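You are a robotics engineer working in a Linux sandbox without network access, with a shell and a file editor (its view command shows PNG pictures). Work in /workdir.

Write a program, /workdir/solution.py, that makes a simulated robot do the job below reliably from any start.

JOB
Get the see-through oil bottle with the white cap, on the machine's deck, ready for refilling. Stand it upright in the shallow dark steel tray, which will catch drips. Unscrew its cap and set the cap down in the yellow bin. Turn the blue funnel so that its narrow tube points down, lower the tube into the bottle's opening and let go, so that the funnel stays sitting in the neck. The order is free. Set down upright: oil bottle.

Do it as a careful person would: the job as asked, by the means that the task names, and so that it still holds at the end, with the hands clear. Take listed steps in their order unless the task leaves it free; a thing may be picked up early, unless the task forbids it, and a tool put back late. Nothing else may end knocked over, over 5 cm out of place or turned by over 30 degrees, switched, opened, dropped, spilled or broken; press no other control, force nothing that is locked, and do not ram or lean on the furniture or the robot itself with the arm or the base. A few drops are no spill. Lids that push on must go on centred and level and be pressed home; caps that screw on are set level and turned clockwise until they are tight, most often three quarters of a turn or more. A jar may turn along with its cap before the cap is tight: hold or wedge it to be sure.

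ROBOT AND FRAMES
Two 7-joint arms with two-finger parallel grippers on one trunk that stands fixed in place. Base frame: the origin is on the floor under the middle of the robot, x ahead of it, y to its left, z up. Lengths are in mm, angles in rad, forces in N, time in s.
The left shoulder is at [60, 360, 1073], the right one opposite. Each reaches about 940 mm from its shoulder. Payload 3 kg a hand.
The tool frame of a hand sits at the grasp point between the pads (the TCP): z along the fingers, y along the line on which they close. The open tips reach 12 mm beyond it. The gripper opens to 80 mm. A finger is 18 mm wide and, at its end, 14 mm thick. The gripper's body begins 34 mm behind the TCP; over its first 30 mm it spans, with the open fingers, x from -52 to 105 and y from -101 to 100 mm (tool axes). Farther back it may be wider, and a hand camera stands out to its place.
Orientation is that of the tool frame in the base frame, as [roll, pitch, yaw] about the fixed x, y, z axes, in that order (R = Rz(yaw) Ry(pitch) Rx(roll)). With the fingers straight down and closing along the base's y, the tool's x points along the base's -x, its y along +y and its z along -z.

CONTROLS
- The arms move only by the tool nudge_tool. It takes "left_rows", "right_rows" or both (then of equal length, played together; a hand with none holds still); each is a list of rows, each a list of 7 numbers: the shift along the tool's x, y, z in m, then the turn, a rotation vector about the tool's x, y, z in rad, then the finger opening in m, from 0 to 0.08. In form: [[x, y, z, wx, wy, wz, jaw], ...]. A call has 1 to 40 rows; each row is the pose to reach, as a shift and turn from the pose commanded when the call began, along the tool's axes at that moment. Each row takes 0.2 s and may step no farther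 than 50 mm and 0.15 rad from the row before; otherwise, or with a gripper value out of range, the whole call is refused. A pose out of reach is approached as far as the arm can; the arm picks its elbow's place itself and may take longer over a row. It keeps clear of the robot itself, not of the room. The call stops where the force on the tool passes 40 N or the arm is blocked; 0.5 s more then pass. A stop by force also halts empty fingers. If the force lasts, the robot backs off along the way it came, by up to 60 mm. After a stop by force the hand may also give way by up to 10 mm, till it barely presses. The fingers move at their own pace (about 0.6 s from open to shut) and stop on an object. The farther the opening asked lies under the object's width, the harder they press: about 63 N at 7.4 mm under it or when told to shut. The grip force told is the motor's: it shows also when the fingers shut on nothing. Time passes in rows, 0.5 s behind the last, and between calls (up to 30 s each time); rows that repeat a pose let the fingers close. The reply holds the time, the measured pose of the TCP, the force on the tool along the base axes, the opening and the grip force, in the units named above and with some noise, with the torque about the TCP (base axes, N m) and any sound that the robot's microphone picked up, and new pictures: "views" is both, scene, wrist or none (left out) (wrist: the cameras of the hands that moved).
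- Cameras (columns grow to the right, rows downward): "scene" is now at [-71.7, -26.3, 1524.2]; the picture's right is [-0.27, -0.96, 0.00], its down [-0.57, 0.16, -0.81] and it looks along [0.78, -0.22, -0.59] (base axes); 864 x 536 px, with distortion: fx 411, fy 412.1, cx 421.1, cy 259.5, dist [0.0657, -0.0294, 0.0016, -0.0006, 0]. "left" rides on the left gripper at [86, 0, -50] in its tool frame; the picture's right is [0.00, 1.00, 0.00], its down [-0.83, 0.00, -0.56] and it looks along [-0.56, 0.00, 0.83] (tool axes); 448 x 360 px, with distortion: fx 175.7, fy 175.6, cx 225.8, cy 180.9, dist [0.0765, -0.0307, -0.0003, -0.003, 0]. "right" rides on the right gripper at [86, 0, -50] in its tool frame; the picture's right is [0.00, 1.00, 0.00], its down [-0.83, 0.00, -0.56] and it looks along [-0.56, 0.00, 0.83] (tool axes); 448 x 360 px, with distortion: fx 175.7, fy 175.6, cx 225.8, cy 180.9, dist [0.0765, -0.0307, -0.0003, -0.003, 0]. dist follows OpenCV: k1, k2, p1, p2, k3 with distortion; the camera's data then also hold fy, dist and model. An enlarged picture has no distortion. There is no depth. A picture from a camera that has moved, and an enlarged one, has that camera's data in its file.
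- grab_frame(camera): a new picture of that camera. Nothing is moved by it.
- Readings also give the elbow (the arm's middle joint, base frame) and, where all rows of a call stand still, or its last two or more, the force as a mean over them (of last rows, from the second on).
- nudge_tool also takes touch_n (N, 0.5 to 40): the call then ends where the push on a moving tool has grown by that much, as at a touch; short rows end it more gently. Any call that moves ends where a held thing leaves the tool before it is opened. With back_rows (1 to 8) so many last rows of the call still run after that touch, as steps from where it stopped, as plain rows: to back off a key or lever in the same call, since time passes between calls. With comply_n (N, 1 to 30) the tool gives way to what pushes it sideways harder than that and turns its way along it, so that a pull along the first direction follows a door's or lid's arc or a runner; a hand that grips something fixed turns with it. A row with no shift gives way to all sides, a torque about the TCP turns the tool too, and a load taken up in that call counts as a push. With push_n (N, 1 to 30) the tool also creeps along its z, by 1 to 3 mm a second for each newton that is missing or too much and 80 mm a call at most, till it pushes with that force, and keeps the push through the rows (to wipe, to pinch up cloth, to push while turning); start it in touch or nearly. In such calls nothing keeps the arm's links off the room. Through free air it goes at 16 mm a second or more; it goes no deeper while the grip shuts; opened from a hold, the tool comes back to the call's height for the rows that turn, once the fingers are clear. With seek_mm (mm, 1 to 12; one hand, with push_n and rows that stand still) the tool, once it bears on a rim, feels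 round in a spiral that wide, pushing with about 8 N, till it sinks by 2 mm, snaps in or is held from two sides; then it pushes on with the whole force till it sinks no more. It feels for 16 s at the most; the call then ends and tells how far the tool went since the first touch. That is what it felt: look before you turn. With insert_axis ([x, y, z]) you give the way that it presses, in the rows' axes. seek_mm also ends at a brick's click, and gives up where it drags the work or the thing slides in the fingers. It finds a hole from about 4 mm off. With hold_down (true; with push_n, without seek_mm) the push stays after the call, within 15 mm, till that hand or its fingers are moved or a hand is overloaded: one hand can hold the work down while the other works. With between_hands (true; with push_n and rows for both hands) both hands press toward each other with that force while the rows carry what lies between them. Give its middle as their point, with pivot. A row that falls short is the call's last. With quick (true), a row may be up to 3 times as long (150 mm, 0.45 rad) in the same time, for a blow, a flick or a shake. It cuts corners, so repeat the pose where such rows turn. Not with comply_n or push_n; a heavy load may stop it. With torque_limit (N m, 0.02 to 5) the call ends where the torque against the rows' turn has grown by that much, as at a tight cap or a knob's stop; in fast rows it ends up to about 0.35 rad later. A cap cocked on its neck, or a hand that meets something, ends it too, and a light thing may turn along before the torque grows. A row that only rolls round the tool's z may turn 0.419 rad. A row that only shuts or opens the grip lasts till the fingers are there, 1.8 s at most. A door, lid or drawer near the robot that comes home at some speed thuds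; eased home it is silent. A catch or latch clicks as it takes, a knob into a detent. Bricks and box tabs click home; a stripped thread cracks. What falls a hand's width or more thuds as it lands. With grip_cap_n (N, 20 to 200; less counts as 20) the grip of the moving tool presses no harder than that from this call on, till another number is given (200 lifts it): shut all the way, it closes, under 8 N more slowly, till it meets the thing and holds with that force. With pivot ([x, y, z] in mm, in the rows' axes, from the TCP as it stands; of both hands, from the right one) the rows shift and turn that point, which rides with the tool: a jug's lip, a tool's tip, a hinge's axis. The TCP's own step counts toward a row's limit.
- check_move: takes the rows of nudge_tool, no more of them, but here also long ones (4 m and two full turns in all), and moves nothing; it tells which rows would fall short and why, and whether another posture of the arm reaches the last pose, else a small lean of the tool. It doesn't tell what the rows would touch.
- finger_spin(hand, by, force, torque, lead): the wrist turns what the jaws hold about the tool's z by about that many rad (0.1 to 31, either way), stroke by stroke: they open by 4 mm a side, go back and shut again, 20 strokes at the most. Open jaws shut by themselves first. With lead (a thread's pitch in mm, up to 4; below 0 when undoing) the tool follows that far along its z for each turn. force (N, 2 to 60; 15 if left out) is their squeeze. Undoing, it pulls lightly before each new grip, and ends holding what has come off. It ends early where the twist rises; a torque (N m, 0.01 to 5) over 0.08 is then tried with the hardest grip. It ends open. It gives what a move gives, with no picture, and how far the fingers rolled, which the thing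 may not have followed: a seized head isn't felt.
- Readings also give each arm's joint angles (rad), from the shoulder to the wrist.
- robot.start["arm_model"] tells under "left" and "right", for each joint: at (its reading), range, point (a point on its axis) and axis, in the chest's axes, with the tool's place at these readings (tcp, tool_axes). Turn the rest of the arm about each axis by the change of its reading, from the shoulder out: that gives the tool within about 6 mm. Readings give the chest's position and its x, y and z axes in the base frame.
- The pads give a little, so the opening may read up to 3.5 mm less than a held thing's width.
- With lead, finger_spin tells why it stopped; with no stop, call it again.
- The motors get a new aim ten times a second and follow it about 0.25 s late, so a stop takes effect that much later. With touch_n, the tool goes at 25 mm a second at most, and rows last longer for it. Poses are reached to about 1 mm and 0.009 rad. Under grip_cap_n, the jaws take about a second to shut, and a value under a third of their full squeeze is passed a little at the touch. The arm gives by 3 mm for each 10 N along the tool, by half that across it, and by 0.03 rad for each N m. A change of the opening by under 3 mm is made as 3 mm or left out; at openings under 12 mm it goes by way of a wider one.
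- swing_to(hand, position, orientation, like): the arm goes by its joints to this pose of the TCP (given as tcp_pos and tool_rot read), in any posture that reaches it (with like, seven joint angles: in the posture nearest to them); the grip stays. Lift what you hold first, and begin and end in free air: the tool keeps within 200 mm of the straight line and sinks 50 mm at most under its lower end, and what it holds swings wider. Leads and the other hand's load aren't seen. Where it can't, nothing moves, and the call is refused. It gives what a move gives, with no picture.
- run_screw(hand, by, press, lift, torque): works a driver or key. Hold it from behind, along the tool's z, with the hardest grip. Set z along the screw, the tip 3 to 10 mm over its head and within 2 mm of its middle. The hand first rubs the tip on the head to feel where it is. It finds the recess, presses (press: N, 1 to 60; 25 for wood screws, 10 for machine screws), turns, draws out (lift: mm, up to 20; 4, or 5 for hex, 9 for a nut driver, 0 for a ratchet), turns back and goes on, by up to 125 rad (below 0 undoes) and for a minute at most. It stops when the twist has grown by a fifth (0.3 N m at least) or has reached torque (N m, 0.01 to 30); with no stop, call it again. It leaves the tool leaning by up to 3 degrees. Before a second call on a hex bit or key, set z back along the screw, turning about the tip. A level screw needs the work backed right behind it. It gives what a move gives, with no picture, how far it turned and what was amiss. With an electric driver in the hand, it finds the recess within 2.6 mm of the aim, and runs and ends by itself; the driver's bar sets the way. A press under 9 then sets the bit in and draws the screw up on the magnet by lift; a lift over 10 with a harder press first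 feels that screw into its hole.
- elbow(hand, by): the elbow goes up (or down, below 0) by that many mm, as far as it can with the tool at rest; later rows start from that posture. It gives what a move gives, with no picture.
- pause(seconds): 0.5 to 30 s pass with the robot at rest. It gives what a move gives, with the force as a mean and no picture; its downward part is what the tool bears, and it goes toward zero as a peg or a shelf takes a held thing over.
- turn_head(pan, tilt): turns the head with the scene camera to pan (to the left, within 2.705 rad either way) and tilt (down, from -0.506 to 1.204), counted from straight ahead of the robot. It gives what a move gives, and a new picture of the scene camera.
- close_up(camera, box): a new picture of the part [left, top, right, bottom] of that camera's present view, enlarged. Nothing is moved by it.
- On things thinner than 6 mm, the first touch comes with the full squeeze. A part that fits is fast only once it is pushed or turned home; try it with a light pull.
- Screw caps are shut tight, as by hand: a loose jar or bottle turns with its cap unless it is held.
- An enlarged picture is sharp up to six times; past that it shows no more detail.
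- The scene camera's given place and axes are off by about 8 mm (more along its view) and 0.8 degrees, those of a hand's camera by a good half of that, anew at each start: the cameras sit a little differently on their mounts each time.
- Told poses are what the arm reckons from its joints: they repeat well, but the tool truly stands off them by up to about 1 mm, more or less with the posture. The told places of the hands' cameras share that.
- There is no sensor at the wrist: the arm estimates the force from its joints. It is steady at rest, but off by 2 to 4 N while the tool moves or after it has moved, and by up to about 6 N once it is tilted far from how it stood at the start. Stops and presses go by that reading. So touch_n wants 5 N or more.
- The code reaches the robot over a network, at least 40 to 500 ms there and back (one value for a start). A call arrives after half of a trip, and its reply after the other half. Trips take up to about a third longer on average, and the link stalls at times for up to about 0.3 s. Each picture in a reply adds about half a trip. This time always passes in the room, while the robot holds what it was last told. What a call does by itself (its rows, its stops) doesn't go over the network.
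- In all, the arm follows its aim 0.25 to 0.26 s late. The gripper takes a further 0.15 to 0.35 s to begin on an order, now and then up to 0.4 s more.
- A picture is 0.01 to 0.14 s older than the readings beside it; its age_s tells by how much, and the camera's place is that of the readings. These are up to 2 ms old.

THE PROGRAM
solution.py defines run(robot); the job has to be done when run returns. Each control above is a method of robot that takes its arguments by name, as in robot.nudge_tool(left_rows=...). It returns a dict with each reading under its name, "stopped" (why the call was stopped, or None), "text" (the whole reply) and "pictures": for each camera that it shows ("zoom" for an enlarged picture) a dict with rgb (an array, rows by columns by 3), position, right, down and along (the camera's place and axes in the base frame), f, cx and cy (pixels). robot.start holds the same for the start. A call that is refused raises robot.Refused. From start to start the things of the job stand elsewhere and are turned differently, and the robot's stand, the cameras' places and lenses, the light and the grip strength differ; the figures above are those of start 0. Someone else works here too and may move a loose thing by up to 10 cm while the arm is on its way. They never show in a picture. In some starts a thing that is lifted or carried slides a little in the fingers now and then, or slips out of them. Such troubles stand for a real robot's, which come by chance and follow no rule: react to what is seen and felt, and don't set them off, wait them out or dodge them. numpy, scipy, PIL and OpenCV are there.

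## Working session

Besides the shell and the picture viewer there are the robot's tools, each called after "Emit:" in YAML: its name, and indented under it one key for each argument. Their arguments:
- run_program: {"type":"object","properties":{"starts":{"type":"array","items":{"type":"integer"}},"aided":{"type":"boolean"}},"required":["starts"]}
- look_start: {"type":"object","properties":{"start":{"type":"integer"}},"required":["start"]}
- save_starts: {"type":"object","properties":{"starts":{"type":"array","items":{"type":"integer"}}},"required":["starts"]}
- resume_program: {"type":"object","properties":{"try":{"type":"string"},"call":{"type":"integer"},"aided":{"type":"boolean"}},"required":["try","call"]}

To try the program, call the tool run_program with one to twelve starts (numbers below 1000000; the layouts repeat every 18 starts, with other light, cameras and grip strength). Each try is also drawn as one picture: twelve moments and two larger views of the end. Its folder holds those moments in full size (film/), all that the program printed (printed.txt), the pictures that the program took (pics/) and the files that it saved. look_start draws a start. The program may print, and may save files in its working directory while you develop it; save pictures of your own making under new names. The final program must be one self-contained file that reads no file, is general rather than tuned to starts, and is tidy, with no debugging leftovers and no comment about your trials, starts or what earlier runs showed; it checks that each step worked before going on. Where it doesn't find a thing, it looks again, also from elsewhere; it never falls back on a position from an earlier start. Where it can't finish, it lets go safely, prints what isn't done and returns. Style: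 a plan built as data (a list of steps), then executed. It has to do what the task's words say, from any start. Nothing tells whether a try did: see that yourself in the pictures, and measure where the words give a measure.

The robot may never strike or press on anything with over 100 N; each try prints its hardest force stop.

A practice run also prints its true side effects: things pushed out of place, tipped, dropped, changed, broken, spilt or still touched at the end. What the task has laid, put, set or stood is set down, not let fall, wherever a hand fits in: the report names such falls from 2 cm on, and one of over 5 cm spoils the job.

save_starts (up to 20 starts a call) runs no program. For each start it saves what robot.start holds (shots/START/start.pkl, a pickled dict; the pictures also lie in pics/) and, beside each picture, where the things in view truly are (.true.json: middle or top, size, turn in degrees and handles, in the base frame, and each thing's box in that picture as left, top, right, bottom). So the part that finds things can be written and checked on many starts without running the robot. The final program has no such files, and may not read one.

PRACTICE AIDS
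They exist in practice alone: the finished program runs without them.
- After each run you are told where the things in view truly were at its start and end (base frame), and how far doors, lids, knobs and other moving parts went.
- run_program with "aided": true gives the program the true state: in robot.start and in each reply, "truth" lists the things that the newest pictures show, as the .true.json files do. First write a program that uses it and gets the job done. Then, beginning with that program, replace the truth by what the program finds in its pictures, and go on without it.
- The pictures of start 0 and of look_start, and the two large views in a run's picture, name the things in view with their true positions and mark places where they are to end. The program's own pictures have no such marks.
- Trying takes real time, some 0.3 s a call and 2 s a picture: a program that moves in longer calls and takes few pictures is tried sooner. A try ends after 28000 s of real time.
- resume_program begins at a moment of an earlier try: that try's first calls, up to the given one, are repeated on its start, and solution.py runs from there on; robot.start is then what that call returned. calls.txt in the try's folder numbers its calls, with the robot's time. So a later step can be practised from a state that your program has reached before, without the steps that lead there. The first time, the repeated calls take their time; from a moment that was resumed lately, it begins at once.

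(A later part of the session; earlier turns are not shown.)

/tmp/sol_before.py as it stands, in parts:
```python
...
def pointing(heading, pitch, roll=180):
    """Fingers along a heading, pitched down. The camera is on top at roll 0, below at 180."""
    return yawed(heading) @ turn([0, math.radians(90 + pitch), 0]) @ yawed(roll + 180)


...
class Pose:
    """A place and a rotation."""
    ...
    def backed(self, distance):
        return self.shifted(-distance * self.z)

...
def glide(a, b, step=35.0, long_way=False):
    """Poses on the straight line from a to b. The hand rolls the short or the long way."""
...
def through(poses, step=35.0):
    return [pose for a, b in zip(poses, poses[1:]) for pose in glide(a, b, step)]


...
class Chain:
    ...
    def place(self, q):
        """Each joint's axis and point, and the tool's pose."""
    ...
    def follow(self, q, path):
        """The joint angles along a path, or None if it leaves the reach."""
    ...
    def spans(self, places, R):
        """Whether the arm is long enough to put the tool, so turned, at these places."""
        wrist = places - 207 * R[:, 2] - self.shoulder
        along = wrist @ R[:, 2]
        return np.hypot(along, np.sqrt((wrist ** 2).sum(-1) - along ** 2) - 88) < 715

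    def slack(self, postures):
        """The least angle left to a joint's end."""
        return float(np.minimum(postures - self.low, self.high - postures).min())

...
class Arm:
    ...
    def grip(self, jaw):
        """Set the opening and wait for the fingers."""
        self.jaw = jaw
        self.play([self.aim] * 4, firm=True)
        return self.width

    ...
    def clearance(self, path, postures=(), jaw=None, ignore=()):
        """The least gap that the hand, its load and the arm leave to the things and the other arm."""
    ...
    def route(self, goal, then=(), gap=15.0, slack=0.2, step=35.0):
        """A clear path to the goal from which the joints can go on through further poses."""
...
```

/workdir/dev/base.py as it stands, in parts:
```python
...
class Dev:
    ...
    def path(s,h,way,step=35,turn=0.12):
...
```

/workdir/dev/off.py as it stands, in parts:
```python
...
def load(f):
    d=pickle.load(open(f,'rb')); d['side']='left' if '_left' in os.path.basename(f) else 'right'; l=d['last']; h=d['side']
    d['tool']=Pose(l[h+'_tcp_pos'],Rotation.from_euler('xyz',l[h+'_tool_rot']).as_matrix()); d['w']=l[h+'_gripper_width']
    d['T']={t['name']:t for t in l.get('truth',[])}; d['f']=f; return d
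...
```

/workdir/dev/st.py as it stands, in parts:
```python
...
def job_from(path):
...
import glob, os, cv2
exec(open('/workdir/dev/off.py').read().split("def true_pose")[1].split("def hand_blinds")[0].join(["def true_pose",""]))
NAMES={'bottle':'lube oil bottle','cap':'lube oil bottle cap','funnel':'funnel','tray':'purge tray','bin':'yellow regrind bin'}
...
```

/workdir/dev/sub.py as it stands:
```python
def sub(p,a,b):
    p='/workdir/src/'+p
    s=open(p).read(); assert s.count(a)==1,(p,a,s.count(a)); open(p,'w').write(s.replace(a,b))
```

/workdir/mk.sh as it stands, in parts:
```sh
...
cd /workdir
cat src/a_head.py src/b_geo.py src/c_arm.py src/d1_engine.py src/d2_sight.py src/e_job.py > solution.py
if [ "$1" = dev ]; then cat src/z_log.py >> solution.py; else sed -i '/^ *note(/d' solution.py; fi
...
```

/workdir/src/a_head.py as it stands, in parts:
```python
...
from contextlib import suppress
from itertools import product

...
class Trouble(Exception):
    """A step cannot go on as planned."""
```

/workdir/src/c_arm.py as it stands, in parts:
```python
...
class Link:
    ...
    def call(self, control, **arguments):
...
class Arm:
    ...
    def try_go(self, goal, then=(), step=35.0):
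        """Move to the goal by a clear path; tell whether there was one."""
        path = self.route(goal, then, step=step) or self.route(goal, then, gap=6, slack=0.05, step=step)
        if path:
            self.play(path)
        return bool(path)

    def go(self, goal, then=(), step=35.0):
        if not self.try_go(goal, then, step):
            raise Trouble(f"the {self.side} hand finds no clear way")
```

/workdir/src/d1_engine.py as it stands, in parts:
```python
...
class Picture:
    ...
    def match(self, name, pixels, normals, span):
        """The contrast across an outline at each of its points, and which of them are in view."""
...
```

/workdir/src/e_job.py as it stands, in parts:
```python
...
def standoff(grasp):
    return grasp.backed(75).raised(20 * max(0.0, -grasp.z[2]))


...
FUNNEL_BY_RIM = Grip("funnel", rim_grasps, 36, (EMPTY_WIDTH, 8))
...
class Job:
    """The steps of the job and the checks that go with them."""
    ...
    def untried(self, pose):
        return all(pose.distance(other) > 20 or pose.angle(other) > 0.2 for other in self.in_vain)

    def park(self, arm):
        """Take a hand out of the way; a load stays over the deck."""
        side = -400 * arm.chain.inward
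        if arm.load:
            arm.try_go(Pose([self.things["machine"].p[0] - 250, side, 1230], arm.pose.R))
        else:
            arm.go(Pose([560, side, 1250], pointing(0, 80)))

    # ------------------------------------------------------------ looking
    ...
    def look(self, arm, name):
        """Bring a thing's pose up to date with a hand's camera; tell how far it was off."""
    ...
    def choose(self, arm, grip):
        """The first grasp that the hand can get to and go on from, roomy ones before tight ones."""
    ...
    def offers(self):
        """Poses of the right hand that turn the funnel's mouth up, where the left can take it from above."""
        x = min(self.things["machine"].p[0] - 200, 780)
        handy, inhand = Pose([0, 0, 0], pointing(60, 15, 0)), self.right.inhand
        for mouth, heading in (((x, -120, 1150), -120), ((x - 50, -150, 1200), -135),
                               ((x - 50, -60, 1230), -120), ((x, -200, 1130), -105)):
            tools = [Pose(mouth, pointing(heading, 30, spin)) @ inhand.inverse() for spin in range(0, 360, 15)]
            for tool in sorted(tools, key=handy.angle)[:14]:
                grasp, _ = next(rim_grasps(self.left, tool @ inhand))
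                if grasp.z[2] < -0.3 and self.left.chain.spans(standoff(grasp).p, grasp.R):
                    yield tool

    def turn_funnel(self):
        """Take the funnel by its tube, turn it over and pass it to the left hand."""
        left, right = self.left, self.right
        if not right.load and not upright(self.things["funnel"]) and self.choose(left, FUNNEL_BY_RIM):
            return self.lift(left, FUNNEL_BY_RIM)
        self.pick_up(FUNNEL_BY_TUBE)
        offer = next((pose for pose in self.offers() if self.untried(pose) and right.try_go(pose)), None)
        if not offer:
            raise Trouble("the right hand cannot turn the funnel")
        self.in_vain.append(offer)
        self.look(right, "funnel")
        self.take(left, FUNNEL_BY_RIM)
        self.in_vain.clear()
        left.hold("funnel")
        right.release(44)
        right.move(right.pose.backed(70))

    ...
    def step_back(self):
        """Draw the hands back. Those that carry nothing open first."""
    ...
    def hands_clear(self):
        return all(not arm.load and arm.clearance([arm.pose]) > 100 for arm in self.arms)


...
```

```bash
cd /workdir; cat > dev/qs.py <<'E'
import re,glob,sys,numpy as np
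np.set_printoptions(precision=2,suppress=True,linewidth=200)
for f in sorted(glob.glob(sys.argv[1])):
    Q={'l':[],'r':[]}
    for line in open(f):
        m=re.match(r'\d+ ([lr]) t.* q\[([^\]]*)\]',line)
        if m: Q[m[1]].append([float(x) for x in m[2].split()])
    print(f.split('/')[1], *[f"{h}: q4 {np.array(Q[h])[:,4].min():.2f}..{np.array(Q[h])[:,4].max():.2f} q5 {np.array(Q[h])[:,5].min():.2f}" for h in 'rl'])
E
python3 dev/qs.py 'runs/03[0-3]_*/log.txt'; cat runs/033_start252/printed.txt; grep -n "== \|TROUBLE" runs/033_start252/log.txt
```

```text
030_start218 r: q4 -0.65..0.43 q5 0.19 l: q4 -0.09..0.18 q5 0.50
030_start219 r: q4 -0.13..0.06 q5 0.22 l: q4 -0.28..-0.02 q5 0.53
030_start220 r: q4 -2.30..2.20 q5 -0.14 l: q4 -0.08..1.68 q5 0.48
030_start221 r: q4 -1.12..0.33 q5 0.07 l: q4 -0.15..1.93 q5 0.52
031_start222 r: q4 -0.78..1.52 q5 0.05 l: q4 -0.23..1.92 q5 0.58
031_start223 r: q4 -0.66..2.24 q5 0.00 l: q4 -0.17..1.91 q5 0.44
031_start224 r: q4 -0.85..0.75 q5 -0.07 l: q4 -0.22..1.88 q5 0.46
031_start225 r: q4 -0.78..1.36 q5 -0.14 l: q4 -0.22..1.87 q5 0.44
031_start226 r: q4 -0.74..0.72 q5 -0.07 l: q4 -0.18..1.92 q5 0.43
031_start227 r: q4 -1.07..0.20 q5 -0.04 l: q4 -0.06..1.91 q5 0.40
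031_start228 r: q4 -0.68..1.84 q5 0.04 l: q4 -0.08..1.86 q5 0.44
031_start229 r: q4 -0.64..1.90 q5 0.03 l: q4 -0.09..1.97 q5 0.48
031_start230 r: q4 -0.64..0.94 q5 -0.12 l: q4 -0.24..1.78 q5 0.55
031_start231 r: q4 -0.82..0.26 q5 -0.18 l: q4 -0.24..1.84 q5 0.52
031_start232 r: q4 -0.84..0.31 q5 -0.09 l: q4 -0.12..1.90 q5 0.40
031_start233 r: q4 -0.83..0.25 q5 -0.15 l: q4 -0.22..1.92 q5 0.57
032_start234 r: q4 -0.17..0.33 q5 0.18 l: q4 -0.22..0.01 q5 0.51
032_start235 r: q4 -0.08..0.06 q5 0.29 l: q4 -0.26..-0.02 q5 0.51
032_start238 r: q4 -0.81..0.25 q5 -0.15 l: q4 -0.11..1.94 q5 0.47
032_start240 r: q4 -0.66..1.76 q5 -0.01 l: q4 -0.12..1.98 q5 0.56
032_start243 r: q4 -0.67..1.86 q5 -0.06 l: q4 -0.07..1.87 q5 0.35
032_start248 r: q4 -0.74..0.81 q5 -0.13 l: q4 -0.23..1.84 q5 0.58
033_start252 r: q4 -1.16..0.32 q5 -0.10 l: q4 -0.20..1.73 q5 0.49
033_start253 r: q4 -1.44..0.35 q5 -0.06 l: q4 -0.26..1.97 q5 0.52
033_start254 r: q4 -1.19..0.18 q5 0.01 l: q4 -0.18..1.88 q5 0.48
033_start256 r: q4 -2.46..0.24 q5 -0.34 l: q4 -0.23..1.87 q5 0.52
While trying to stand the bottle in the tray: the right hand cannot bring the bottle over the tray.
While trying to stand the bottle in the tray: the right hand cannot bring the bottle over the tray.
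While trying to set the cap down in the bin: DOUBT.
While trying to turn the funnel over: the left hand has no room to grip the funnel.
While trying to turn the funnel over: the left hand has no room to grip the funnel.
Done.
2:== calibrate the hand cameras
22:== stand the bottle in the tray
48:TROUBLE the right hand cannot bring the bottle over the tray
55:== stand the bottle in the tray
57:TROUBLE the right hand cannot bring the bottle over the tray
76:== stand the bottle in the tray
116:== unscrew the cap
184:== set the cap down in the bin
185:TROUBLE DOUBT
191:== stand the bottle in the tray
203:== set the cap down in the bin
219:== turn the funnel over
222:TROUBLE the left hand has no room to grip the funnel
228:== turn the funnel over
230:TROUBLE the left hand has no room to grip the funnel
236:== stand the bottle in the tray
243:== turn the funnel over
271:== seat the funnel in the neck
295:== clear the hands
```

```bash
cd /workdir; sed -n 184,272p runs/033_start252/log.txt | cut -c1-200; ls runs/033_start252/*.pkl | grep /s
```

```text
== set the cap down in the bin
TROUBLE DOUBT
122 l t278.3 n4 [562.0 401.5 1250.3] F[1.4 0.5 0.7] w80.0/0.0 q[-0.0 -0.28 -0.07 1.96 -0.01 1.29 -0.08]
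123 r t282.3 n15 [811.0 -400.1 1230.6] F[-3.3 -1.3 0.5] w32.2/67.1 q[-0.8 0.6 0.89 1.24 0.26 1.1 -1.17]
      * lube oil bottle cap [812.0, -399.0, 1228.0] 158.0 0
124 l t283.3 n1 [560.5 399.4 1249.8] F[2.0 -0.4 0.8] w80.0/0.0 q[-0.0 -0.29 -0.07 1.97 -0.01 1.29 -0.07]
cpu 0.2
== stand the bottle in the tray
125 r t286.4 n11 [690.5 -400.3 1250.3] F[-2.0 1.3 -0.9] w32.2/67.0 q[-0.57 0.25 0.61 1.35 -0.15 1.52 0.02]
      * lube oil bottle cap [690.0, -401.0, 1247.0] 99.0 41
   126 see machine x1 ok q1.13/0.00 n1 [1060.8 -329.9  860. ] tilt 0.0 yaw 0 
127 r t289.4 n8 [689.4 -129.4 1250.3] F[-2.6 -1.4 0.2] w32.2/66.3 q[-0.13 0.46 0.73 1.1 -0.33 1.62 0.5]
      * lube oil bottle cap [689.0, -130.0, 1247.0] 99.0 41
129 l t292.7 n8 [690.7 170.2 1249.8] F[1.2 -0.2 0.2] w80.0/0.0 q[0.19 0.32 0.14 1.2 -0.06 1.56 0.33]
   130 see tray x3 ok q1.05/0.00 n1 [888.9 147.3 859.9] tilt 0.0 yaw 0 err [-1.1 -2.7 -0.1] dtilt 0.0
   130 see bin x3 ok q1.13/0.00 n1 [ 863.  -492.8  860.2] tilt 0.0 yaw 57 err [ 0.  -2.8  0.2] dtilt 0.0
   130 see bottle x3 ok q1.00/0.00 n1 [849.3  92.6 864.2] tilt 0.2 yaw 14 err [-0.6 -0.1  0.2] dtilt 0.2
   130 see funnel x3 ok q0.96/0.00 n1 [860.6 -60.6 860. ] tilt 0.0 yaw -90 err [ 0.6 -0.6  0.5] dtilt 0.0
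cpu 1.7
== set the cap down in the bin
131 r t304.4 n13 [867.0 -447.4 1030.8] F[-2.2 -1.6 -1.2] w32.2/67.0 q[-0.4 1.0 0.49 0.76 -0.04 1.3 0.83]
      * lube oil bottle cap [867.0, -446.0, 1028.0] 40.0 58
   132 see bin x1 ok q1.09/0.00 n1 [ 861.7 -487.5  860.2] tilt 0.0 yaw 57 err [-1.3  2.5  0.2] dtilt 0.0
133 r t306.2 n2 [874.4 -446.1 999.7] F[-2.0 1.2 0.1] w32.2/66.7 q[-0.38 1.04 0.47 0.76 -0.05 1.25 0.83]
      * lube oil bottle cap [875.0, -445.0, 997.0] 40.0 58
134 r t311.9 n24 [873.6 -445.5 907.0] F[-2.4 -0.4 1.4] w32.2/67.0 q[-0.4 1.11 0.45 0.88 -0.04 1.08 0.78]
      * lube oil bottle cap [874.0, -444.0, 904.0] 40.0 58
135 r t313.9 n4 [873.5 -445.9 906.7] F[-2.2 -0.4 1.4] w46.4/0.0 q[-0.4 1.11 0.45 0.88 -0.04 1.08 0.78]
      * lube oil bottle cap [896.0, -479.0, 872.0] 6.0 180
136 r t316.7 n10 [868.3 -448.1 1031.1] F[-3.5 0.3 -0.7] w46.4/0.1 q[-0.38 1.01 0.45 0.73 -0.01 1.31 0.83]
137 r t322.7 n24 [840.3 -450.9 1008.6] F[-1.1 1.0 -1.9] w46.4/0.0 q[-0.44 0.74 0.55 1.34 -0.9 0.98 -1.27]
138 r t324.4 n4 [835.5 -451.4 1005.1] F[-0.7 -0.5 -0.2] w46.4/0.1 q[-0.41 0.72 0.52 1.38 -1.03 1.0 -1.61]
   139 see bin x1 ok q1.09/0.00 n1 [ 862.3 -488.7  859.3] tilt 0.0 yaw 57 err [-0.7  1.3 -0.7] dtilt 0.0
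   139 see cap x1 ok q0.88/0.21 n4 [ 894.9 -477.5  872. ] tilt 0.0 yaw 0 err [-1.1  1.5  0. ] dtilt -180.0
cpu 7.3
== turn the funnel over
SHIFTED funnel 95.0 0.0 0.0
140 r t330.9 n19 [560.7 -398.7 1250.5] F[-0.9 0.4 -1.4] w46.4/0.1 q[-0.77 -0.36 0.57 1.97 0.24 1.31 -0.25]
TROUBLE the left hand has no room to grip the funnel
141 r t333.4 n4 [560.7 -398.5 1250.6] F[-2.5 0.3 1.2] w60.3/0.1 q[-0.77 -0.35 0.57 1.96 0.23 1.31 -0.25]
142 l t335.0 n4 [690.4 170.8 1250.6] F[1.1 -0.1 0.1] w80.0/0.0 q[0.19 0.32 0.14 1.2 -0.06 1.56 0.32]
143 r t336.0 n1 [559.9 -400.6 1249.5] F[-1.8 1.3 -0.1] w60.3/0.1 q[-0.77 -0.35 0.57 1.97 0.24 1.31 -0.26]
144 l t338.5 n8 [560.5 399.3 1249.4] F[2.3 -0.5 1.6] w80.0/0.1 q[-0.02 -0.29 -0.06 1.98 0.0 1.28 -0.08]
cpu 1.6
== turn the funnel over
145 r t340.5 n1 [559.6 -399.8 1250.8] F[-2.1 2.0 -1.9] w60.3/0.0 q[-0.77 -0.36 0.57 1.97 0.23 1.31 -0.26]
TROUBLE the left hand has no room to grip the funnel
146 r t342.9 n4 [559.6 -399.8 1250.7] F[-2.1 1.9 -1.9] w74.2/0.2 q[-0.77 -0.36 0.57 1.97 0.23 1.31 -0.26]
147 l t344.5 n4 [560.4 399.6 1249.7] F[1.5 -0.1 1.1] w80.0/0.0 q[-0.02 -0.29 -0.06 1.97 -0.0 1.29 -0.07]
148 r t345.6 n1 [560.7 -399.6 1249.5] F[-1.1 0.4 0.5] w74.2/0.0 q[-0.77 -0.35 0.57 1.96 0.23 1.31 -0.26]
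149 l t346.6 n1 [560.4 399.6 1249.7] F[1.8 -0.2 0.7] w80.0/0.0 q[-0.02 -0.29 -0.06 1.97 -0.0 1.29 -0.07]
cpu 1.4
== stand the bottle in the tray
150 r t349.0 n4 [689.5 -400.5 1250.2] F[-2.3 0.6 -0.3] w74.2/0.0 q[-0.66 0.26 0.72 1.36 -0.17 1.51 0.04]
152 r t352.8 n8 [690.5 -131.4 1250.7] F[-1.7 1.5 -0.7] w74.2/0.1 q[-0.18 0.47 0.8 1.1 -0.37 1.62 0.52]
154 l t356.5 n8 [689.5 171.0 1249.3] F[1.8 -0.2 0.0] w80.0/0.1 q[0.18 0.32 0.15 1.21 -0.07 1.56 0.32]
   155 see bottle x3 ok q0.99/0.00 n1 [849.3  92.6 864.2] tilt 0.2 yaw 14 err [-0.6 -0.1  0.2] dtilt 0.2
   155 see funnel x3 ok q0.83/0.20 n16 [860.5 -59.8 860. ] tilt 0.0 yaw -87 err [1.1 0.2 0.5] dtilt 0.0
cpu 1.6
== turn the funnel over
156 r t362.2 n8 [808.9 -76.4 1027.9] F[-1.9 0.6 2.5] w44.4/0.0 q[-0.1 0.66 0.5 1.59 -0.97 0.26 0.74]
      * funnel [808.0, -134.0, 922.0] -89.0 0
   157 see funnel x1 ok q0.94/0.22 n6 [ 805.7 -123.   859.4] tilt 0.0 yaw 0 err [ 7.7 11.  -0.1] dtilt 0.0 BAD
158 r t364.8 n3 [752.6 -136.9 1028.1] F[-2.3 0.5 0.6] w44.4/0.1 q[-0.15 0.44 0.4 1.89 -1.05 0.11 0.9]
   159 see funnel x1 ok q1.03/0.00 n1 [ 807.1 -123.6  859.8] tilt 0.0 yaw -90 err [-0.9  0.4  0.3] dtilt 0.0
160 r t368.1 n4 [778.3 -131.9 989.4] F[-1.5 1.3 2.0] w44.4/0.1 q[-0.07 0.57 0.33 1.78 -1.11 0.09 0.94]
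161 r t370.7 n9 [806.5 -124.0 960.8] F[-1.5 0.2 -0.3] w44.4/0.1 q[-0.05 0.7 0.32 1.63 -1.16 0.11 0.97]
   162 see funnel x1 ok q1.00/0.00 n1 [ 806.7 -124.   859.1] tilt 0.0 yaw -87 err [-0.7 -0.  -0.4] dtilt 0.0
163 r t373.4 n4 [806.3 -123.7 960.9] F[-0.9 -0.3 -1.4] w15.9/67.5 q[-0.05 0.7 0.32 1.63 -1.16 0.11 0.97]
164 r t374.6 n2 [806.6 -123.5 971.2] F[-1.5 -0.1 0.7] w15.9/67.2 q[-0.07 0.68 0.35 1.64 -1.13 0.12 0.94]
      * funnel [808.0, -134.0, 933.0] -89.0 0
165 r t376.9 n5 [806.1 -123.6 1016.6] F[-1.7 -0.7 0.2] w15.9/67.2 q[-0.14 0.62 0.46 1.67 -1.01 0.19 0.8]
      * funnel [807.0, -134.0, 978.0] -89.0 0
166 r t383.2 n25 [736.3 -196.9 1099.0] F[-3.5 0.3 0.5] w15.9/67.4 q[-1.09 1.15 1.5 2.13 -0.02 -0.1 1.77]
      * funnel [746.0, -164.0, 1119.0] 151.0 120
   167 see funnel x1 ok q0.90/0.00 n1 [ 780.7 -119.7 1150.4] tilt 119.4 yaw 150 err [-1.5  2.4  0.8] dtilt -0.6
168 l t387.9 n11 [731.6 -75.6 1247.7] F[2.6 0.2 -0.8] w36.0/0.1 q[0.22 0.7 0.47 0.86 0.27 1.2 -0.61]
   170 see funnel x2 ok q0.87/0.00 n1 [ 781.3 -120.1 1151.3] tilt 119.5 yaw 150 err [0.4 0.9 1.5] dtilt -0.5
171 l t392.4 n4 [734.5 -100.3 1205.5] F[2.3 0.2 -0.7] w36.0/0.0 q[0.24 0.72 0.47 0.94 0.27 1.08 -0.63]
172 l t394.9 n8 [738.1 -124.4 1176.9] F[3.3 0.0 0.0] w36.0/0.0 q[0.28 0.79 0.46 0.89 0.25 1.04 -0.62]
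   174 see funnel x2 ok q0.77/0.00 n5 [ 781.3 -120.7 1150.9] tilt 120.0 yaw 148 err [0.8 0.7 0.1] dtilt -0.0
175 l t398.4 n4 [736.7 -124.7 1177.3] F[0.6 -0.3 0.3] w3.8/66.7 q[0.28 0.8 0.47 0.88 0.26 1.06 -0.62]
176 r t400.4 n4 [735.9 -196.5 1099.0] F[-3.9 -1.5 1.2] w31.9/0.1 q[-1.08 1.14 1.5 2.13 -0.02 -0.1 1.77]
      * funnel [754.0, -159.0, 1118.0] 153.0 125
177 r t402.2 n4 [735.9 -196.5 1099.0] F[-4.0 -1.6 1.2] w44.1/0.1 q[-1.08 1.14 1.5 2.13 -0.02 -0.1 1.77]
178 r t403.6 n3 [693.1 -249.3 1117.1] F[-2.2 -1.3 2.0] w44.1/0.0 q[-1.32 1.14 1.6 2.3 -0.02 -0.04 1.76]
cpu 4.1
== seat the funnel in the neck
   179 see funnel x1 ok q0.84/0.00 n1 [ 786.3 -118.7 1154.9] tilt 124.3 yaw 152 err [ 1.  -0.4  1.1] dtilt -0.7
runs/033_start252/s000.pkl
runs/033_start252/s013.pkl
runs/033_start252/s030.pkl
runs/033_start252/s033.pkl
runs/033_start252/s034.pkl
runs/033_start252/s049.pkl
runs/033_start252/s074.pkl
runs/033_start252/s121.pkl
runs/033_start252/s124.pkl
runs/033_start252/s130.pkl
runs/033_start252/s139.pkl
runs/033_start252/s140.pkl
runs/033_start252/s144.pkl
runs/033_start252/s145.pkl
runs/033_start252/s149.pkl
runs/033_start252/s155.pkl
runs/033_start252/s178.pkl
runs/033_start252/s198.pkl
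```

```bash
cd /workdir; cat runs/030_start220/printed.txt; awk '/== turn the funnel/{f=1} f' runs/030_start220/log.txt | cut -c1-170 | head -70; ls runs/030_start220/s*.pkl
```

```text
While trying to stand the bottle in the tray: the bottle has slipped out of the right hand.
While trying to turn the funnel over: the left hand has no room to grip the funnel.
While trying to turn the funnel over: the funnel is not to be seen.
While trying to turn the funnel over: the funnel is not to be seen.
Done.
== turn the funnel over
140 r t400.1 n19 [759.6 -76.1 1027.9] F[2.7 2.6 -0.7] w43.3/0.1 q[0.71 0.48 -0.34 1.88 0.11 0.03 0.11]
   141 see funnel x1 ok q1.03/0.00 n1 [810.  -57.1 860. ] tilt 0.0 yaw -90 err [-0.   2.9  0.5] dtilt 0.0
142 r t403.1 n4 [781.1 -64.8 989.4] F[2.2 2.1 0.2] w43.3/0.1 q[0.64 0.61 -0.27 1.78 0.12 0.0 0.09]
143 r t405.4 n8 [808.3 -57.6 961.2] F[1.1 2.0 -0.4] w43.3/0.1 q[0.6 0.73 -0.23 1.64 0.13 0.02 0.09]
   144 see funnel x1 ok q0.98/0.00 n1 [808.9 -57.2 860.1] tilt 0.0 yaw -90 err [-1.1  2.8  0.6] dtilt 0.0
145 r t408.1 n4 [808.3 -57.6 961.4] F[1.8 1.5 0.3] w16.0/67.8 q[0.6 0.73 -0.24 1.64 0.13 0.01 0.09]
146 r t409.3 n2 [808.2 -57.5 971.0] F[1.2 1.4 -1.2] w16.0/68.2 q[0.6 0.71 -0.24 1.64 0.12 0.02 0.09]
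      * funnel [810.0, -70.0, 932.0] -90.0 0
147 r t411.3 n5 [808.5 -58.4 1015.8] F[3.0 1.9 0.2] w16.0/68.6 q[0.62 0.64 -0.26 1.64 0.11 0.1 0.09]
      * funnel [810.0, -71.0, 977.0] -90.0 0
148 r t416.8 n23 [735.5 -195.1 1101.0] F[2.5 1.4 -1.3] w16.0/68.3 q[-1.04 1.02 1.59 2.01 1.14 -0.08 0.73]
      * funnel [747.0, -160.0, 1119.0] 149.0 117
   149 see funnel x1 ok q0.87/0.00 n1 [ 784.3 -113.9 1148.7] tilt 115.3 yaw 150 err [-1.1  3.1  3.7] dtilt -1.7
TROUBLE the left hand has no room to grip the funnel
150 l t419.0 n4 [561.1 401.2 1249.6] F[-0.5 0.0 2.9] w80.0/0.0 q[-0.03 -0.29 -0.05 1.97 0.0 1.29 -0.09]
151 r t421.1 n7 [757.0 -400.6 1229.4] F[2.1 0.7 -0.4] w16.0/67.9 q[-1.4 0.6 1.45 1.82 0.9 0.62 1.22]
      * funnel [768.0, -365.0, 1249.0] 149.0 117
152 l t422.1 n1 [560.1 399.9 1249.7] F[1.1 0.5 0.7] w80.0/0.1 q[-0.03 -0.29 -0.05 1.97 0.0 1.28 -0.08]
cpu 1.8
== turn the funnel over
153 r t425.0 n7 [733.7 -199.2 1095.1] F[-0.5 -0.4 -1.2] w15.6/67.6 q[-1.0 0.86 1.27 1.84 0.91 0.78 1.52]
      * funnel [745.0, -169.0, 1123.0] 174.0 122
   154 see funnel x1 ok q0.67/0.53 n5 [ 779.6 -120.7 1149.7] tilt 122.0 yaw 178 err [-1.   3.4 -0.1] dtilt -0.0
155 l t429.8 n16 [722.1 -37.4 1186.8] F[0.6 -1.1 2.4] w36.3/0.0 q[0.22 0.43 0.24 1.47 1.1 0.9 1.23]
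   157 see funnel x2 NO q0.51/0.37 n5 [ 779.3 -121.3 1151. ] tilt 123.3 yaw 178 err [-1.6  3.9 -1.3] dtilt 1.3
TROUBLE the funnel is not to be seen
158 l t432.9 n4 [722.4 -36.4 1186.6] F[-0.1 -1.6 1.7] w50.3/0.1 q[0.21 0.43 0.24 1.47 1.1 0.89 1.22]
159 r t436.1 n7 [757.6 -397.6 1230.3] F[-0.3 0.1 -2.7] w15.6/68.2 q[-1.13 0.81 1.21 1.44 0.74 1.25 1.83]
      * funnel [769.0, -364.0, 1259.0] 174.0 120
160 l t440.8 n16 [562.4 399.2 1249.1] F[2.8 -0.2 0.7] w50.3/0.0 q[-0.04 -0.29 -0.04 1.97 0.01 1.28 -0.08]
161 r t446.5 n24 [752.6 -134.3 1042.4] F[1.3 1.5 0.0] w15.6/67.7 q[-0.22 0.43 0.56 2.0 -0.05 -0.03 0.19]
      * funnel [753.0, -131.0, 996.0] -95.0 19
162 r t447.8 n3 [752.6 -101.6 1018.9] F[2.5 1.3 -0.3] w15.6/68.1 q[0.27 0.44 0.06 1.95 -0.26 -0.02 0.22]
      * funnel [757.0, -113.0, 973.0] -85.0 5
163 r t451.4 n15 [753.0 -100.2 972.9] F[1.4 2.5 0.0] w15.6/67.7 q[0.3 0.52 0.01 1.94 -0.27 -0.11 0.23] >> stopped in row 14 (right hand): the force on the tool changed by
      * funnel [757.0, -111.0, 926.0] -85.0 4
164 r t452.3 n1 [752.4 -100.2 975.0] F[1.1 1.4 0.0] w15.6/68.1 q[0.3 0.52 0.02 1.95 -0.27 -0.11 0.23]
      * funnel [757.0, -111.0, 929.0] -85.0 4
165 r t453.7 n4 [752.5 -100.0 971.8] F[0.6 0.7 -0.2] w15.6/68.3 q[0.31 0.52 0.01 1.94 -0.27 -0.11 0.23] >> stopped in row 3 (right hand): the force on the tool changed by
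      * funnel [757.0, -111.0, 926.0] -85.0 3
166 r t455.7 n4 [752.6 -100.1 971.8] F[1.7 1.9 0.1] w23.4/0.2 q[0.33 0.52 -0.01 1.94 -0.26 -0.11 0.24]
      * funnel [755.0, -112.0, 922.0] -85.0 0
167 r t457.8 n4 [752.6 -100.1 971.8] F[1.7 1.9 0.1] w35.5/0.0 q[0.33 0.52 -0.01 1.94 -0.26 -0.11 0.24]
168 r t459.5 n4 [752.6 -100.1 971.8] F[1.7 1.9 0.1] w47.6/0.2 q[0.33 0.52 -0.01 1.94 -0.26 -0.11 0.24]
169 r t462.1 n9 [702.3 -118.5 1035.8] F[2.3 1.3 -1.2] w47.6/0.0 q[0.28 0.27 0.04 2.15 -0.26 -0.06 0.23]
170 r t465.3 n11 [690.9 -400.4 1249.5] F[0.3 0.8 0.2] w47.6/0.1 q[-0.24 0.22 0.21 1.35 -0.04 1.51 -0.04]
172 r t468.1 n8 [688.3 -129.5 1251.3] F[-1.0 0.7 -1.1] w47.6/0.0 q[0.12 0.39 0.34 1.11 -0.16 1.59 0.42]
174 l t470.8 n8 [689.7 170.6 1250.6] F[1.5 0.4 2.2] w50.3/0.1 q[0.17 0.32 0.17 1.2 -0.08 1.56 0.33]
   175 see funnel x3 ok q0.88/0.22 n16 [ 755.4 -104.5  859.9] tilt 0.0 yaw -84 err [ 1.4 -2.4  0.4] dtilt 0.0
cpu 2.9
== turn the funnel over
176 r t475.1 n7 [705.2 -124.4 1028.4] F[1.0 1.0 -0.9] w43.7/0.0 q[0.16 0.29 0.13 2.14 -0.4 -0.07 0.32]
   177 see funnel x1 ok q1.01/0.00 n1 [752.6 -98.9 859.9] tilt 0.0 yaw -84 err [-1.4  3.1  0.4] dtilt 0.0
178 r t478.2 n4 [724.6 -110.5 989.1] F[1.9 2.3 0.0] w43.7/0.0 q[0.31 0.42 -0.02 2.06 -0.4 -0.13 0.36]
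179 r t480.7 n9 [751.2 -99.0 961.1] F[1.8 2.5 -0.1] w43.7/0.0 q[0.33 0.54 -0.03 1.94 -0.39 -0.14 0.35]
   180 see funnel x1 ok q0.93/0.33 n6 [752.9 -99.8 859.8] tilt 0.0 yaw -84 err [-1.1  2.3  0.3] dtilt 0.0
181 r t483.5 n4 [751.2 -99.3 961.2] F[2.5 3.0 -0.6] w16.0/68.2 q[0.31 0.54 -0.01 1.94 -0.39 -0.13 0.35]
182 r t484.7 n2 [751.3 -99.3 972.1] F[1.6 2.9 -0.3] w16.0/68.1 q[0.3 0.52 0.01 1.94 -0.39 -0.11 0.34]
      * funnel [754.0, -111.0, 933.0] -85.0 0
183 r t486.8 n5 [751.3 -99.7 1016.4] F[2.0 2.1 -0.8] w16.0/68.6 q[0.22 0.44 0.1 1.94 -0.38 -0.02 0.31]
      * funnel [754.0, -112.0, 975.0] -85.0 1
184 r t494.3 n31 [735.4 -195.5 1100.6] F[1.8 1.9 -1.5] w16.0/68.0 q[-0.74 0.35 1.01 1.98 2.2 0.46 0.03]
      * funnel [747.0, -161.0, 1117.0] 142.0 120
   185 see funnel x1 ok q0.83/0.00 n1 [ 781.2 -116.3 1151. ] tilt 118.3 yaw 144 err [-1.7  3.1  2.6] dtilt -1.7
186 l t499.8 n13 [725.4 -58.2 1233.6] F[2.2 -0.9 1.0] w36.3/0.0 q[0.07 0.54 0.54 1.21 0.46 0.96 -0.94]
   188 see funnel x2 ok q0.78/0.43 n5 [ 781.8 -116.5 1151.1] tilt 118.4 yaw 144 err [-1.4  3.2  2.7] dtilt -1.6
189 l t503.3 n4 [730.5 -85.2 1197.1] F[1.9 -1.1 1.9] w36.3/0.1 q[0.12 0.61 0.53 1.2 0.44 0.9 -0.94]
190 l t505.6 n8 [735.8 -114.3 1170.5] F[2.4 -0.8 2.3] w36.3/0.1 q[0.19 0.7 0.52 1.13 0.4 0.86 -0.92]
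   192 see funnel x2 NO q0.54/0.44 n5 [ 781.7 -116.4 1150.9] tilt 117.6 yaw 143 err [-2.3  3.3  3.4] dtilt -2.4
runs/030_start220/s000.pkl
runs/030_start220/s013.pkl
runs/030_start220/s031.pkl
runs/030_start220/s038.pkl
runs/030_start220/s087.pkl
runs/030_start220/s128.pkl
runs/030_start220/s139.pkl
runs/030_start220/s149.pkl
runs/030_start220/s152.pkl
runs/030_start220/s157.pkl
runs/030_start220/s175.pkl
runs/030_start220/s192.pkl
runs/030_start220/s196.pkl
runs/030_start220/s209.pkl
runs/030_start220/s228.pkl
```

```bash
cd /workdir; cat > dev/t220.py <<'E'
import sys; sys.path.insert(0,'/workdir/dev')
from st import *
np.set_printoptions(precision=2,suppress=True,linewidth=200)
job=job_from('runs/030_start220/s149.pkl')
arm=job.left; grip=FUNNEL_BY_RIM; arm.jaw=36
print({k:v.p for k,v in job.things.items()}, arm.joints)
for grasp,onward in grip.grasps(arm,job.things['funnel']):
    way=through([standoff(grasp), grasp.backed(40), grasp], 15)
    room=arm.clearance(way,jaw=36,ignore=['funnel'])
    print(grasp.z, round(room), round(arm.clearance([standoff(grasp)])), [arm.chain.spans(p.p,p.R) for p in (standoff(grasp),grasp,*onward)], [bool(arm.route(standoff(grasp),t,gap=6,slack=0.1)) for t in ([],[grasp],[grasp,*onward])])
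E
python3 -B dev/t220.py
```

```text
{'machine': array([1007.41, -332.75,  860.  ]), 'tray': array([789.95, 143.72, 860.04]), 'bin': array([ 879.23, -421.67,  861.68]), 'funnel': array([ 784.32, -113.91, 1148.72]), 'bottle': array([743.83, 128.19, 864.32]), 'cap': array([ 907.96, -352.67,  872.01])} [-0.03 -0.29 -0.05  1.97  0.01  1.29 -0.09]
[ 0.02 -0.67 -0.74] 43 65 [np.False_, np.True_, np.True_, np.True_] [False, False, False]
[ 0.02 -0.67 -0.74] 43 65 [np.False_, np.True_, np.True_, np.True_] [False, False, False]
[-0.06 -0.57 -0.82] 40 68 [np.False_, np.False_, np.True_, np.True_] [False, False, False]
[-0.06 -0.57 -0.82] 40 68 [np.False_, np.False_, np.True_, np.True_] [False, False, False]
[-0.11 -0.99 -0.01] -7 -12 [np.True_, np.True_, np.True_, np.True_] [False, False, False]
[-0.11 -0.99 -0.01] -7 -12 [np.True_, np.True_, np.True_, np.True_] [False, False, False]
[-0.17 -0.48 -0.86] 40 70 [np.False_, np.False_, np.True_, np.True_] [False, False, False]
[-0.17 -0.48 -0.86] 40 70 [np.False_, np.False_, np.True_, np.True_] [False, False, False]
[-0.22 -0.97  0.08] -7 -15 [np.True_, np.True_, np.True_, np.True_] [False, False, False]
[-0.22 -0.97  0.08] -7 -15 [np.True_, np.True_, np.True_, np.True_] [False, False, False]
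[-0.3  -0.4  -0.87] 40 70 [np.False_, np.False_, np.True_, np.True_] [False, False, False]
[-0.3  -0.4  -0.87] 40 70 [np.False_, np.False_, np.True_, np.True_] [False, False, False]
[-0.35 -0.93  0.14] 23 22 [np.False_, np.False_, np.True_, np.True_] [False, False, False]
[-0.35 -0.93  0.14] 23 22 [np.False_, np.False_, np.True_, np.True_] [False, False, False]
[-0.43 -0.33 -0.84] 47 50 [np.False_, np.False_, np.True_, np.True_] [False, False, False]
[-0.43 -0.33 -0.84] 47 69 [np.False_, np.False_, np.True_, np.True_] [False, False, False]
[-0.48 -0.86  0.17] 41 34 [np.False_, np.False_, np.True_, np.True_] [False, False, False]
[-0.48 -0.86  0.17] 46 40 [np.False_, np.False_, np.True_, np.True_] [False, False, False]
[-0.56 -0.29 -0.78] 33 28 [np.False_, np.False_, np.True_, np.True_] [False, False, False]
[-0.56 -0.29 -0.78] 59 55 [np.False_, np.False_, np.True_, np.True_] [False, False, False]
```

```bash
cd /workdir; cat > dev/t256.py <<'E'
import sys; sys.path.insert(0,'/workdir/dev')
from st import *
np.set_printoptions(precision=2,suppress=True,linewidth=200)
job=job_from('runs/033_start256/s147.pkl')
r=job.right
goal=Pose([560,-400,1250],pointing(0,80))
end=r.chain.follow(r.chain.zero,glide(r.chain.tool,goal))[-1]
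post=np.linspace(r.joints,end,30)[1:]
path=[r.chain.place(q)[2] for q in post]
print(r.clearance(path,post), r.clearance(path))
full=through([r.pose,*path]); print(len(full))
q=r.joints
for k,p in enumerate(full):
    o=r.chain.follow(q,[p])
    if not o: print('fail at',k,len(path)); break
    q=o[0]; print(k,p.p,q,round(r.chain.slack([q]),2),round(r.clearance([p],[q])))
E
python3 -B dev/t256.py; sed -n 140,152p runs/033_start256/calls.txt | cut -c1-150
```

```text
56.06918882444335 56.06918882444335
58
0 [ 684.7   -14.8  1123.52] [-0.68  1.23  1.38  1.66 -2.32 -0.14 -2.04] 0.44 67
1 [ 688.1   -10.99 1115.15] [-0.67  1.2   1.35  1.67 -2.28 -0.11 -2.  ] 0.47 66
2 [ 691.67   -8.87 1106.92] [-0.66  1.17  1.33  1.67 -2.24 -0.08 -1.97] 0.49 66
3 [ 695.25   -6.76 1098.68] [-0.65  1.15  1.31  1.68 -2.19 -0.06 -1.94] 0.52 65
4 [ 699.04   -6.32 1090.53] [-0.64  1.13  1.28  1.69 -2.15 -0.03 -1.91] 0.55 65
5 [ 702.84   -5.88 1082.37] [-0.63  1.1   1.26  1.69 -2.1  -0.   -1.89] 0.58 65
6 [ 706.81   -7.14 1074.53] [-0.63  1.09  1.25  1.7  -2.06  0.03 -1.87] 0.61 66
7 [ 710.78   -8.4  1066.68] [-0.62  1.07  1.24  1.71 -2.02  0.07 -1.84] 0.64 67
8 [ 714.86  -11.35 1059.38] [-0.62  1.06  1.23  1.72 -1.98  0.11 -1.82] 0.67 69
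9 [ 718.94  -14.3  1052.08] [-0.62  1.05  1.22  1.73 -1.95  0.15 -1.8 ] 0.67 65
10 [ 723.05  -18.89 1045.54] [-0.62  1.04  1.22  1.74 -1.93  0.19 -1.77] 0.68 63
11 [ 727.17  -23.47 1039.  ] [-0.62  1.04  1.22  1.74 -1.9   0.24 -1.73] 0.69 59
12 [ 731.21  -29.62 1033.43] [-0.62  1.03  1.22  1.75 -1.88  0.28 -1.7 ] 0.7 57
13 [ 735.25  -35.76 1027.86] [-0.62  1.02  1.21  1.75 -1.86  0.32 -1.66] 0.71 56
14 [ 739.12  -43.34 1023.43] [-0.63  1.01  1.21  1.76 -1.84  0.36 -1.62] 0.72 57
15 [ 742.99  -50.92 1018.99] [-0.63  1.    1.21  1.76 -1.82  0.4  -1.58] 0.73 59
16 [ 746.56  -59.79 1015.84] [-0.63  0.99  1.21  1.76 -1.8   0.45 -1.54] 0.74 63
17 [ 750.14  -68.66 1012.69] [-0.64  0.98  1.21  1.77 -1.79  0.49 -1.5 ] 0.75 69
18 [ 753.28  -78.64 1010.91] [-0.64  0.96  1.21  1.77 -1.77  0.53 -1.45] 0.77 75
19 [ 756.43  -88.63 1009.13] [-0.65  0.95  1.21  1.77 -1.75  0.56 -1.41] 0.78 79
20 [ 759.02  -99.53 1008.79] [-0.65  0.93  1.21  1.78 -1.73  0.6  -1.36] 0.79 83
21 [ 761.61 -110.43 1008.44] [-0.66  0.92  1.21  1.78 -1.71  0.64 -1.32] 0.81 89
22 [ 763.51 -122.05 1009.54] [-0.67  0.9   1.21  1.78 -1.69  0.68 -1.27] 0.83 94
23 [ 765.42 -133.66 1010.63] [-0.67  0.89  1.21  1.78 -1.67  0.71 -1.23] 0.84 97
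24 [ 766.51 -145.76 1013.13] [-0.68  0.87  1.21  1.79 -1.65  0.75 -1.18] 0.86 101
25 [ 767.61 -157.87 1015.63] [-0.69  0.85  1.21  1.79 -1.63  0.78 -1.14] 0.88 107
26 [ 767.78 -170.24 1019.44] [-0.71  0.83  1.22  1.79 -1.6   0.82 -1.09] 0.89 114
27 [ 767.96 -182.61 1023.26] [-0.72  0.81  1.22  1.79 -1.58  0.85 -1.05] 0.91 124
28 [ 767.13 -195.04 1028.28] [-0.73  0.8   1.23  1.79 -1.55  0.88 -1.  ] 0.93 135
29 [ 766.31 -207.46 1033.29] [-0.75  0.78  1.23  1.8  -1.53  0.91 -0.95] 0.95 141
30 [ 764.41 -219.73 1039.36] [-0.76  0.76  1.24  1.8  -1.5   0.94 -0.91] 0.97 137
31 [ 762.51 -231.99 1045.42] [-0.78  0.73  1.25  1.8  -1.47  0.97 -0.86] 0.99 132
32 [ 759.52 -243.91 1052.36] [-0.8   0.71  1.26  1.8  -1.44  1.   -0.81] 1.01 128
33 [ 756.52 -255.82 1059.3 ] [-0.82  0.69  1.27  1.81 -1.41  1.03 -0.77] 1.04 126
34 [ 752.41 -267.19 1066.92] [-0.84  0.67  1.28  1.81 -1.38  1.05 -0.72] 1.06 125
35 [ 748.31 -278.57 1074.53] [-0.87  0.65  1.3   1.81 -1.35  1.07 -0.67] 1.08 125
36 [ 743.12 -289.24 1082.64] [-0.9   0.62  1.31  1.82 -1.31  1.09 -0.63] 1.1 126
37 [ 737.94 -299.92 1090.75] [-0.92  0.6   1.33  1.82 -1.28  1.12 -0.58] 1.13 129
38 [ 731.74 -309.76 1099.15] [-0.96  0.58  1.35  1.83 -1.24  1.13 -0.54] 1.15 133
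39 [ 725.54 -319.6  1107.56] [-0.99  0.55  1.37  1.83 -1.2   1.15 -0.49] 1.17 137
40 [ 718.4  -328.49 1116.09] [-1.04  0.53  1.4   1.83 -1.16  1.17 -0.45] 1.2 143
41 [ 711.27 -337.38 1124.63] [-1.08  0.51  1.43  1.84 -1.11  1.18 -0.41] 1.2 149
42 [ 703.32 -345.22 1133.15] [-1.13  0.48  1.46  1.84 -1.07  1.19 -0.36] 1.19 157
43 [ 695.36 -353.06 1141.67] [-1.18  0.46  1.5   1.85 -1.03  1.21 -0.32] 1.19 164
44 [ 686.71 -359.8  1150.05] [-1.24  0.44  1.55  1.86 -0.98  1.22 -0.28] 1.18 172
45 [ 678.07 -366.53 1158.44] [-1.31  0.43  1.6   1.86 -0.94  1.23 -0.24] 1.17 183
46 [ 668.86 -372.11 1166.62] [-1.38  0.42  1.66  1.87 -0.9   1.24 -0.2 ] 1.17 194
47 [ 659.65 -377.7  1174.81] [-1.45  0.42  1.72  1.87 -0.86  1.26 -0.15] 1.14 206
48 [ 650.02 -382.12 1182.74] [-1.52  0.43  1.79  1.88 -0.83  1.29 -0.1 ] 1.08 217
49 [ 640.39 -386.54 1190.68] [-1.58  0.45  1.85  1.88 -0.81  1.31 -0.05] 1.02 229
50 [ 630.47 -389.81 1198.38] [-1.63  0.47  1.9   1.89 -0.78  1.33  0.  ] 0.96 241
51 [ 620.54 -393.08 1206.09] [-1.68  0.49  1.95  1.9  -0.76  1.36  0.05] 0.91 253
52 [ 610.44 -395.25 1213.59] [-1.72  0.52  2.    1.9  -0.74  1.38  0.11] 0.86 265
53 [ 600.33 -397.42 1221.09] [-1.76  0.55  2.04  1.91 -0.71  1.4   0.16] 0.82 277
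54 [ 590.13 -398.56 1228.48] [-1.8   0.58  2.08  1.91 -0.69  1.42  0.22] 0.78 289
55 [ 579.94 -399.69 1235.86] [-1.83  0.61  2.12  1.92 -0.66  1.44  0.27] 0.75 301
56 [ 569.7  -399.9  1243.22] [-1.86  0.64  2.15  1.93 -0.63  1.45  0.32] 0.71 313
57 [ 559.47 -400.1  1250.57] [-1.89  0.67  2.18  1.94 -0.6   1.46  0.38] 0.68 325
140 323.1 s nudge_tool
141 325.1 s nudge_tool
142 326.8 s nudge_tool
143 329.1 s nudge_tool
144 329.4 s grab_frame
145 329.7 s grab_frame
146 331.9 s nudge_tool
147 333.8 s nudge_tool
148 337.2 s nudge_tool
149 339.1 s nudge_tool
150 342.2 s nudge_tool
151 343.7 s nudge_tool
152 346.7 s nudge_tool
```

```bash
cd /workdir; cat dev/sub.py; python3 -B - <<'E'
import sys; sys.path.insert(0,'dev')
from sub import sub
sub('c_arm.py','''    def go(self, goal, then=(), step=35.0):
        if not self.try_go(goal, then, step):
            raise Trouble(f"the {self.side} hand finds no clear way")
''','''    def go(self, goal, then=(), step=35.0):
        if not self.try_go(goal, then, step):
            raise Trouble(f"the {self.side} hand finds no clear way")

    def unwind(self, goal):
        """Move to the goal with all joints turning evenly, into a posture like the arm's first one."""
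        chain = self.chain
        postures = np.linspace(self.joints, chain.follow(chain.zero, glide(chain.tool, goal))[-1], 41)[1:]
        path = [chain.place(q)[2] for q in postures]
        if self.clearance(path, postures) < 10:
            raise Trouble(f"the {self.side} hand finds no clear way")
        for q, pose in zip(postures[7::8], path[7::8]):
            self.link.call("swing_to", hand=self.side, position=pose.p.tolist(), like=q.tolist(),
                           orientation=Rotation.from_matrix(pose.R).as_euler("xyz").tolist())
        self.aim = self.pose
''')
sub('e_job.py','''        side = -400 * arm.chain.inward
        if arm.load:
            arm.try_go(Pose([self.things["machine"].p[0] - 250, side, 1230], arm.pose.R))
        else:
            arm.go(Pose([560, side, 1250], pointing(0, 80)))
''','''        rest = Pose([560, -400 * arm.chain.inward, 1250], pointing(0, 80))
        if arm.load:
            arm.try_go(Pose([self.things["machine"].p[0] - 250, rest.p[1], 1230], arm.pose.R))
        elif not arm.try_go(rest):
            arm.unwind(rest)
''')
sub('e_job.py','''                if grasp.z[2] < -0.3 and self.left.chain.spans(standoff(grasp).p, grasp.R):
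                    yield tool
''','''                if grasp.z[2] < -0.3 and self.left.chain.spans(standoff(grasp).p, grasp.R):
                    yield tool

    def offer_funnel(self):
        """Hold the funnel out to the left hand, in a way in which that can take it."""
        offers = (pose for pose in self.offers() if self.untried(pose) and self.right.try_go(pose))
        for offer in islice(offers, 5):
            self.in_vain.append(offer)
            self.look(self.right, "funnel")
            if self.choose(self.left, FUNNEL_BY_RIM):
                return
        raise Trouble("the right hand cannot pass the funnel to the left")
''')
sub('e_job.py','''        offer = next((pose for pose in self.offers() if self.untried(pose) and right.try_go(pose)), None)
        if not offer:
            raise Trouble("the right hand cannot turn the funnel")
        self.in_vain.append(offer)
        self.look(right, "funnel")
''','''        self.offer_funnel()
''')
sub('a_head.py','from itertools import product','from itertools import islice, product')
E
./mk.sh dev
cat >> solution.py <<'E'

def run(robot):
    import pickle
    d=pickle.load(open('/workdir/runs/033_start256/s147.pkl','rb')); d0=pickle.load(open('/workdir/runs/033_start256/s000.pkl','rb'))
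    now=dict(robot.start); robot.start=d0['readings']
    job=Job(robot); job.link.readings.update(now); job.things.update({k:Pose(*v) for k,v in d['things'].items()})
    for a in job.arms: a.aim=a.pose; a.jaw=d['arms'][a.side]['jaw']
    _c=job.link.call
    def c(control,**a):
        r=_c(control,**a); print(control,r['text'][:600] if control=='swing_to' else ''); return r
    job.link.call=c
    job.step_back(); print(job.hands_clear(), job.right.joints)
E
```

```text
def sub(p,a,b):
    p='/workdir/src/'+p
    s=open(p).read(); assert s.count(a)==1,(p,a,s.count(a)); open(p,'w').write(s.replace(a,b))
1532 solution.py
```

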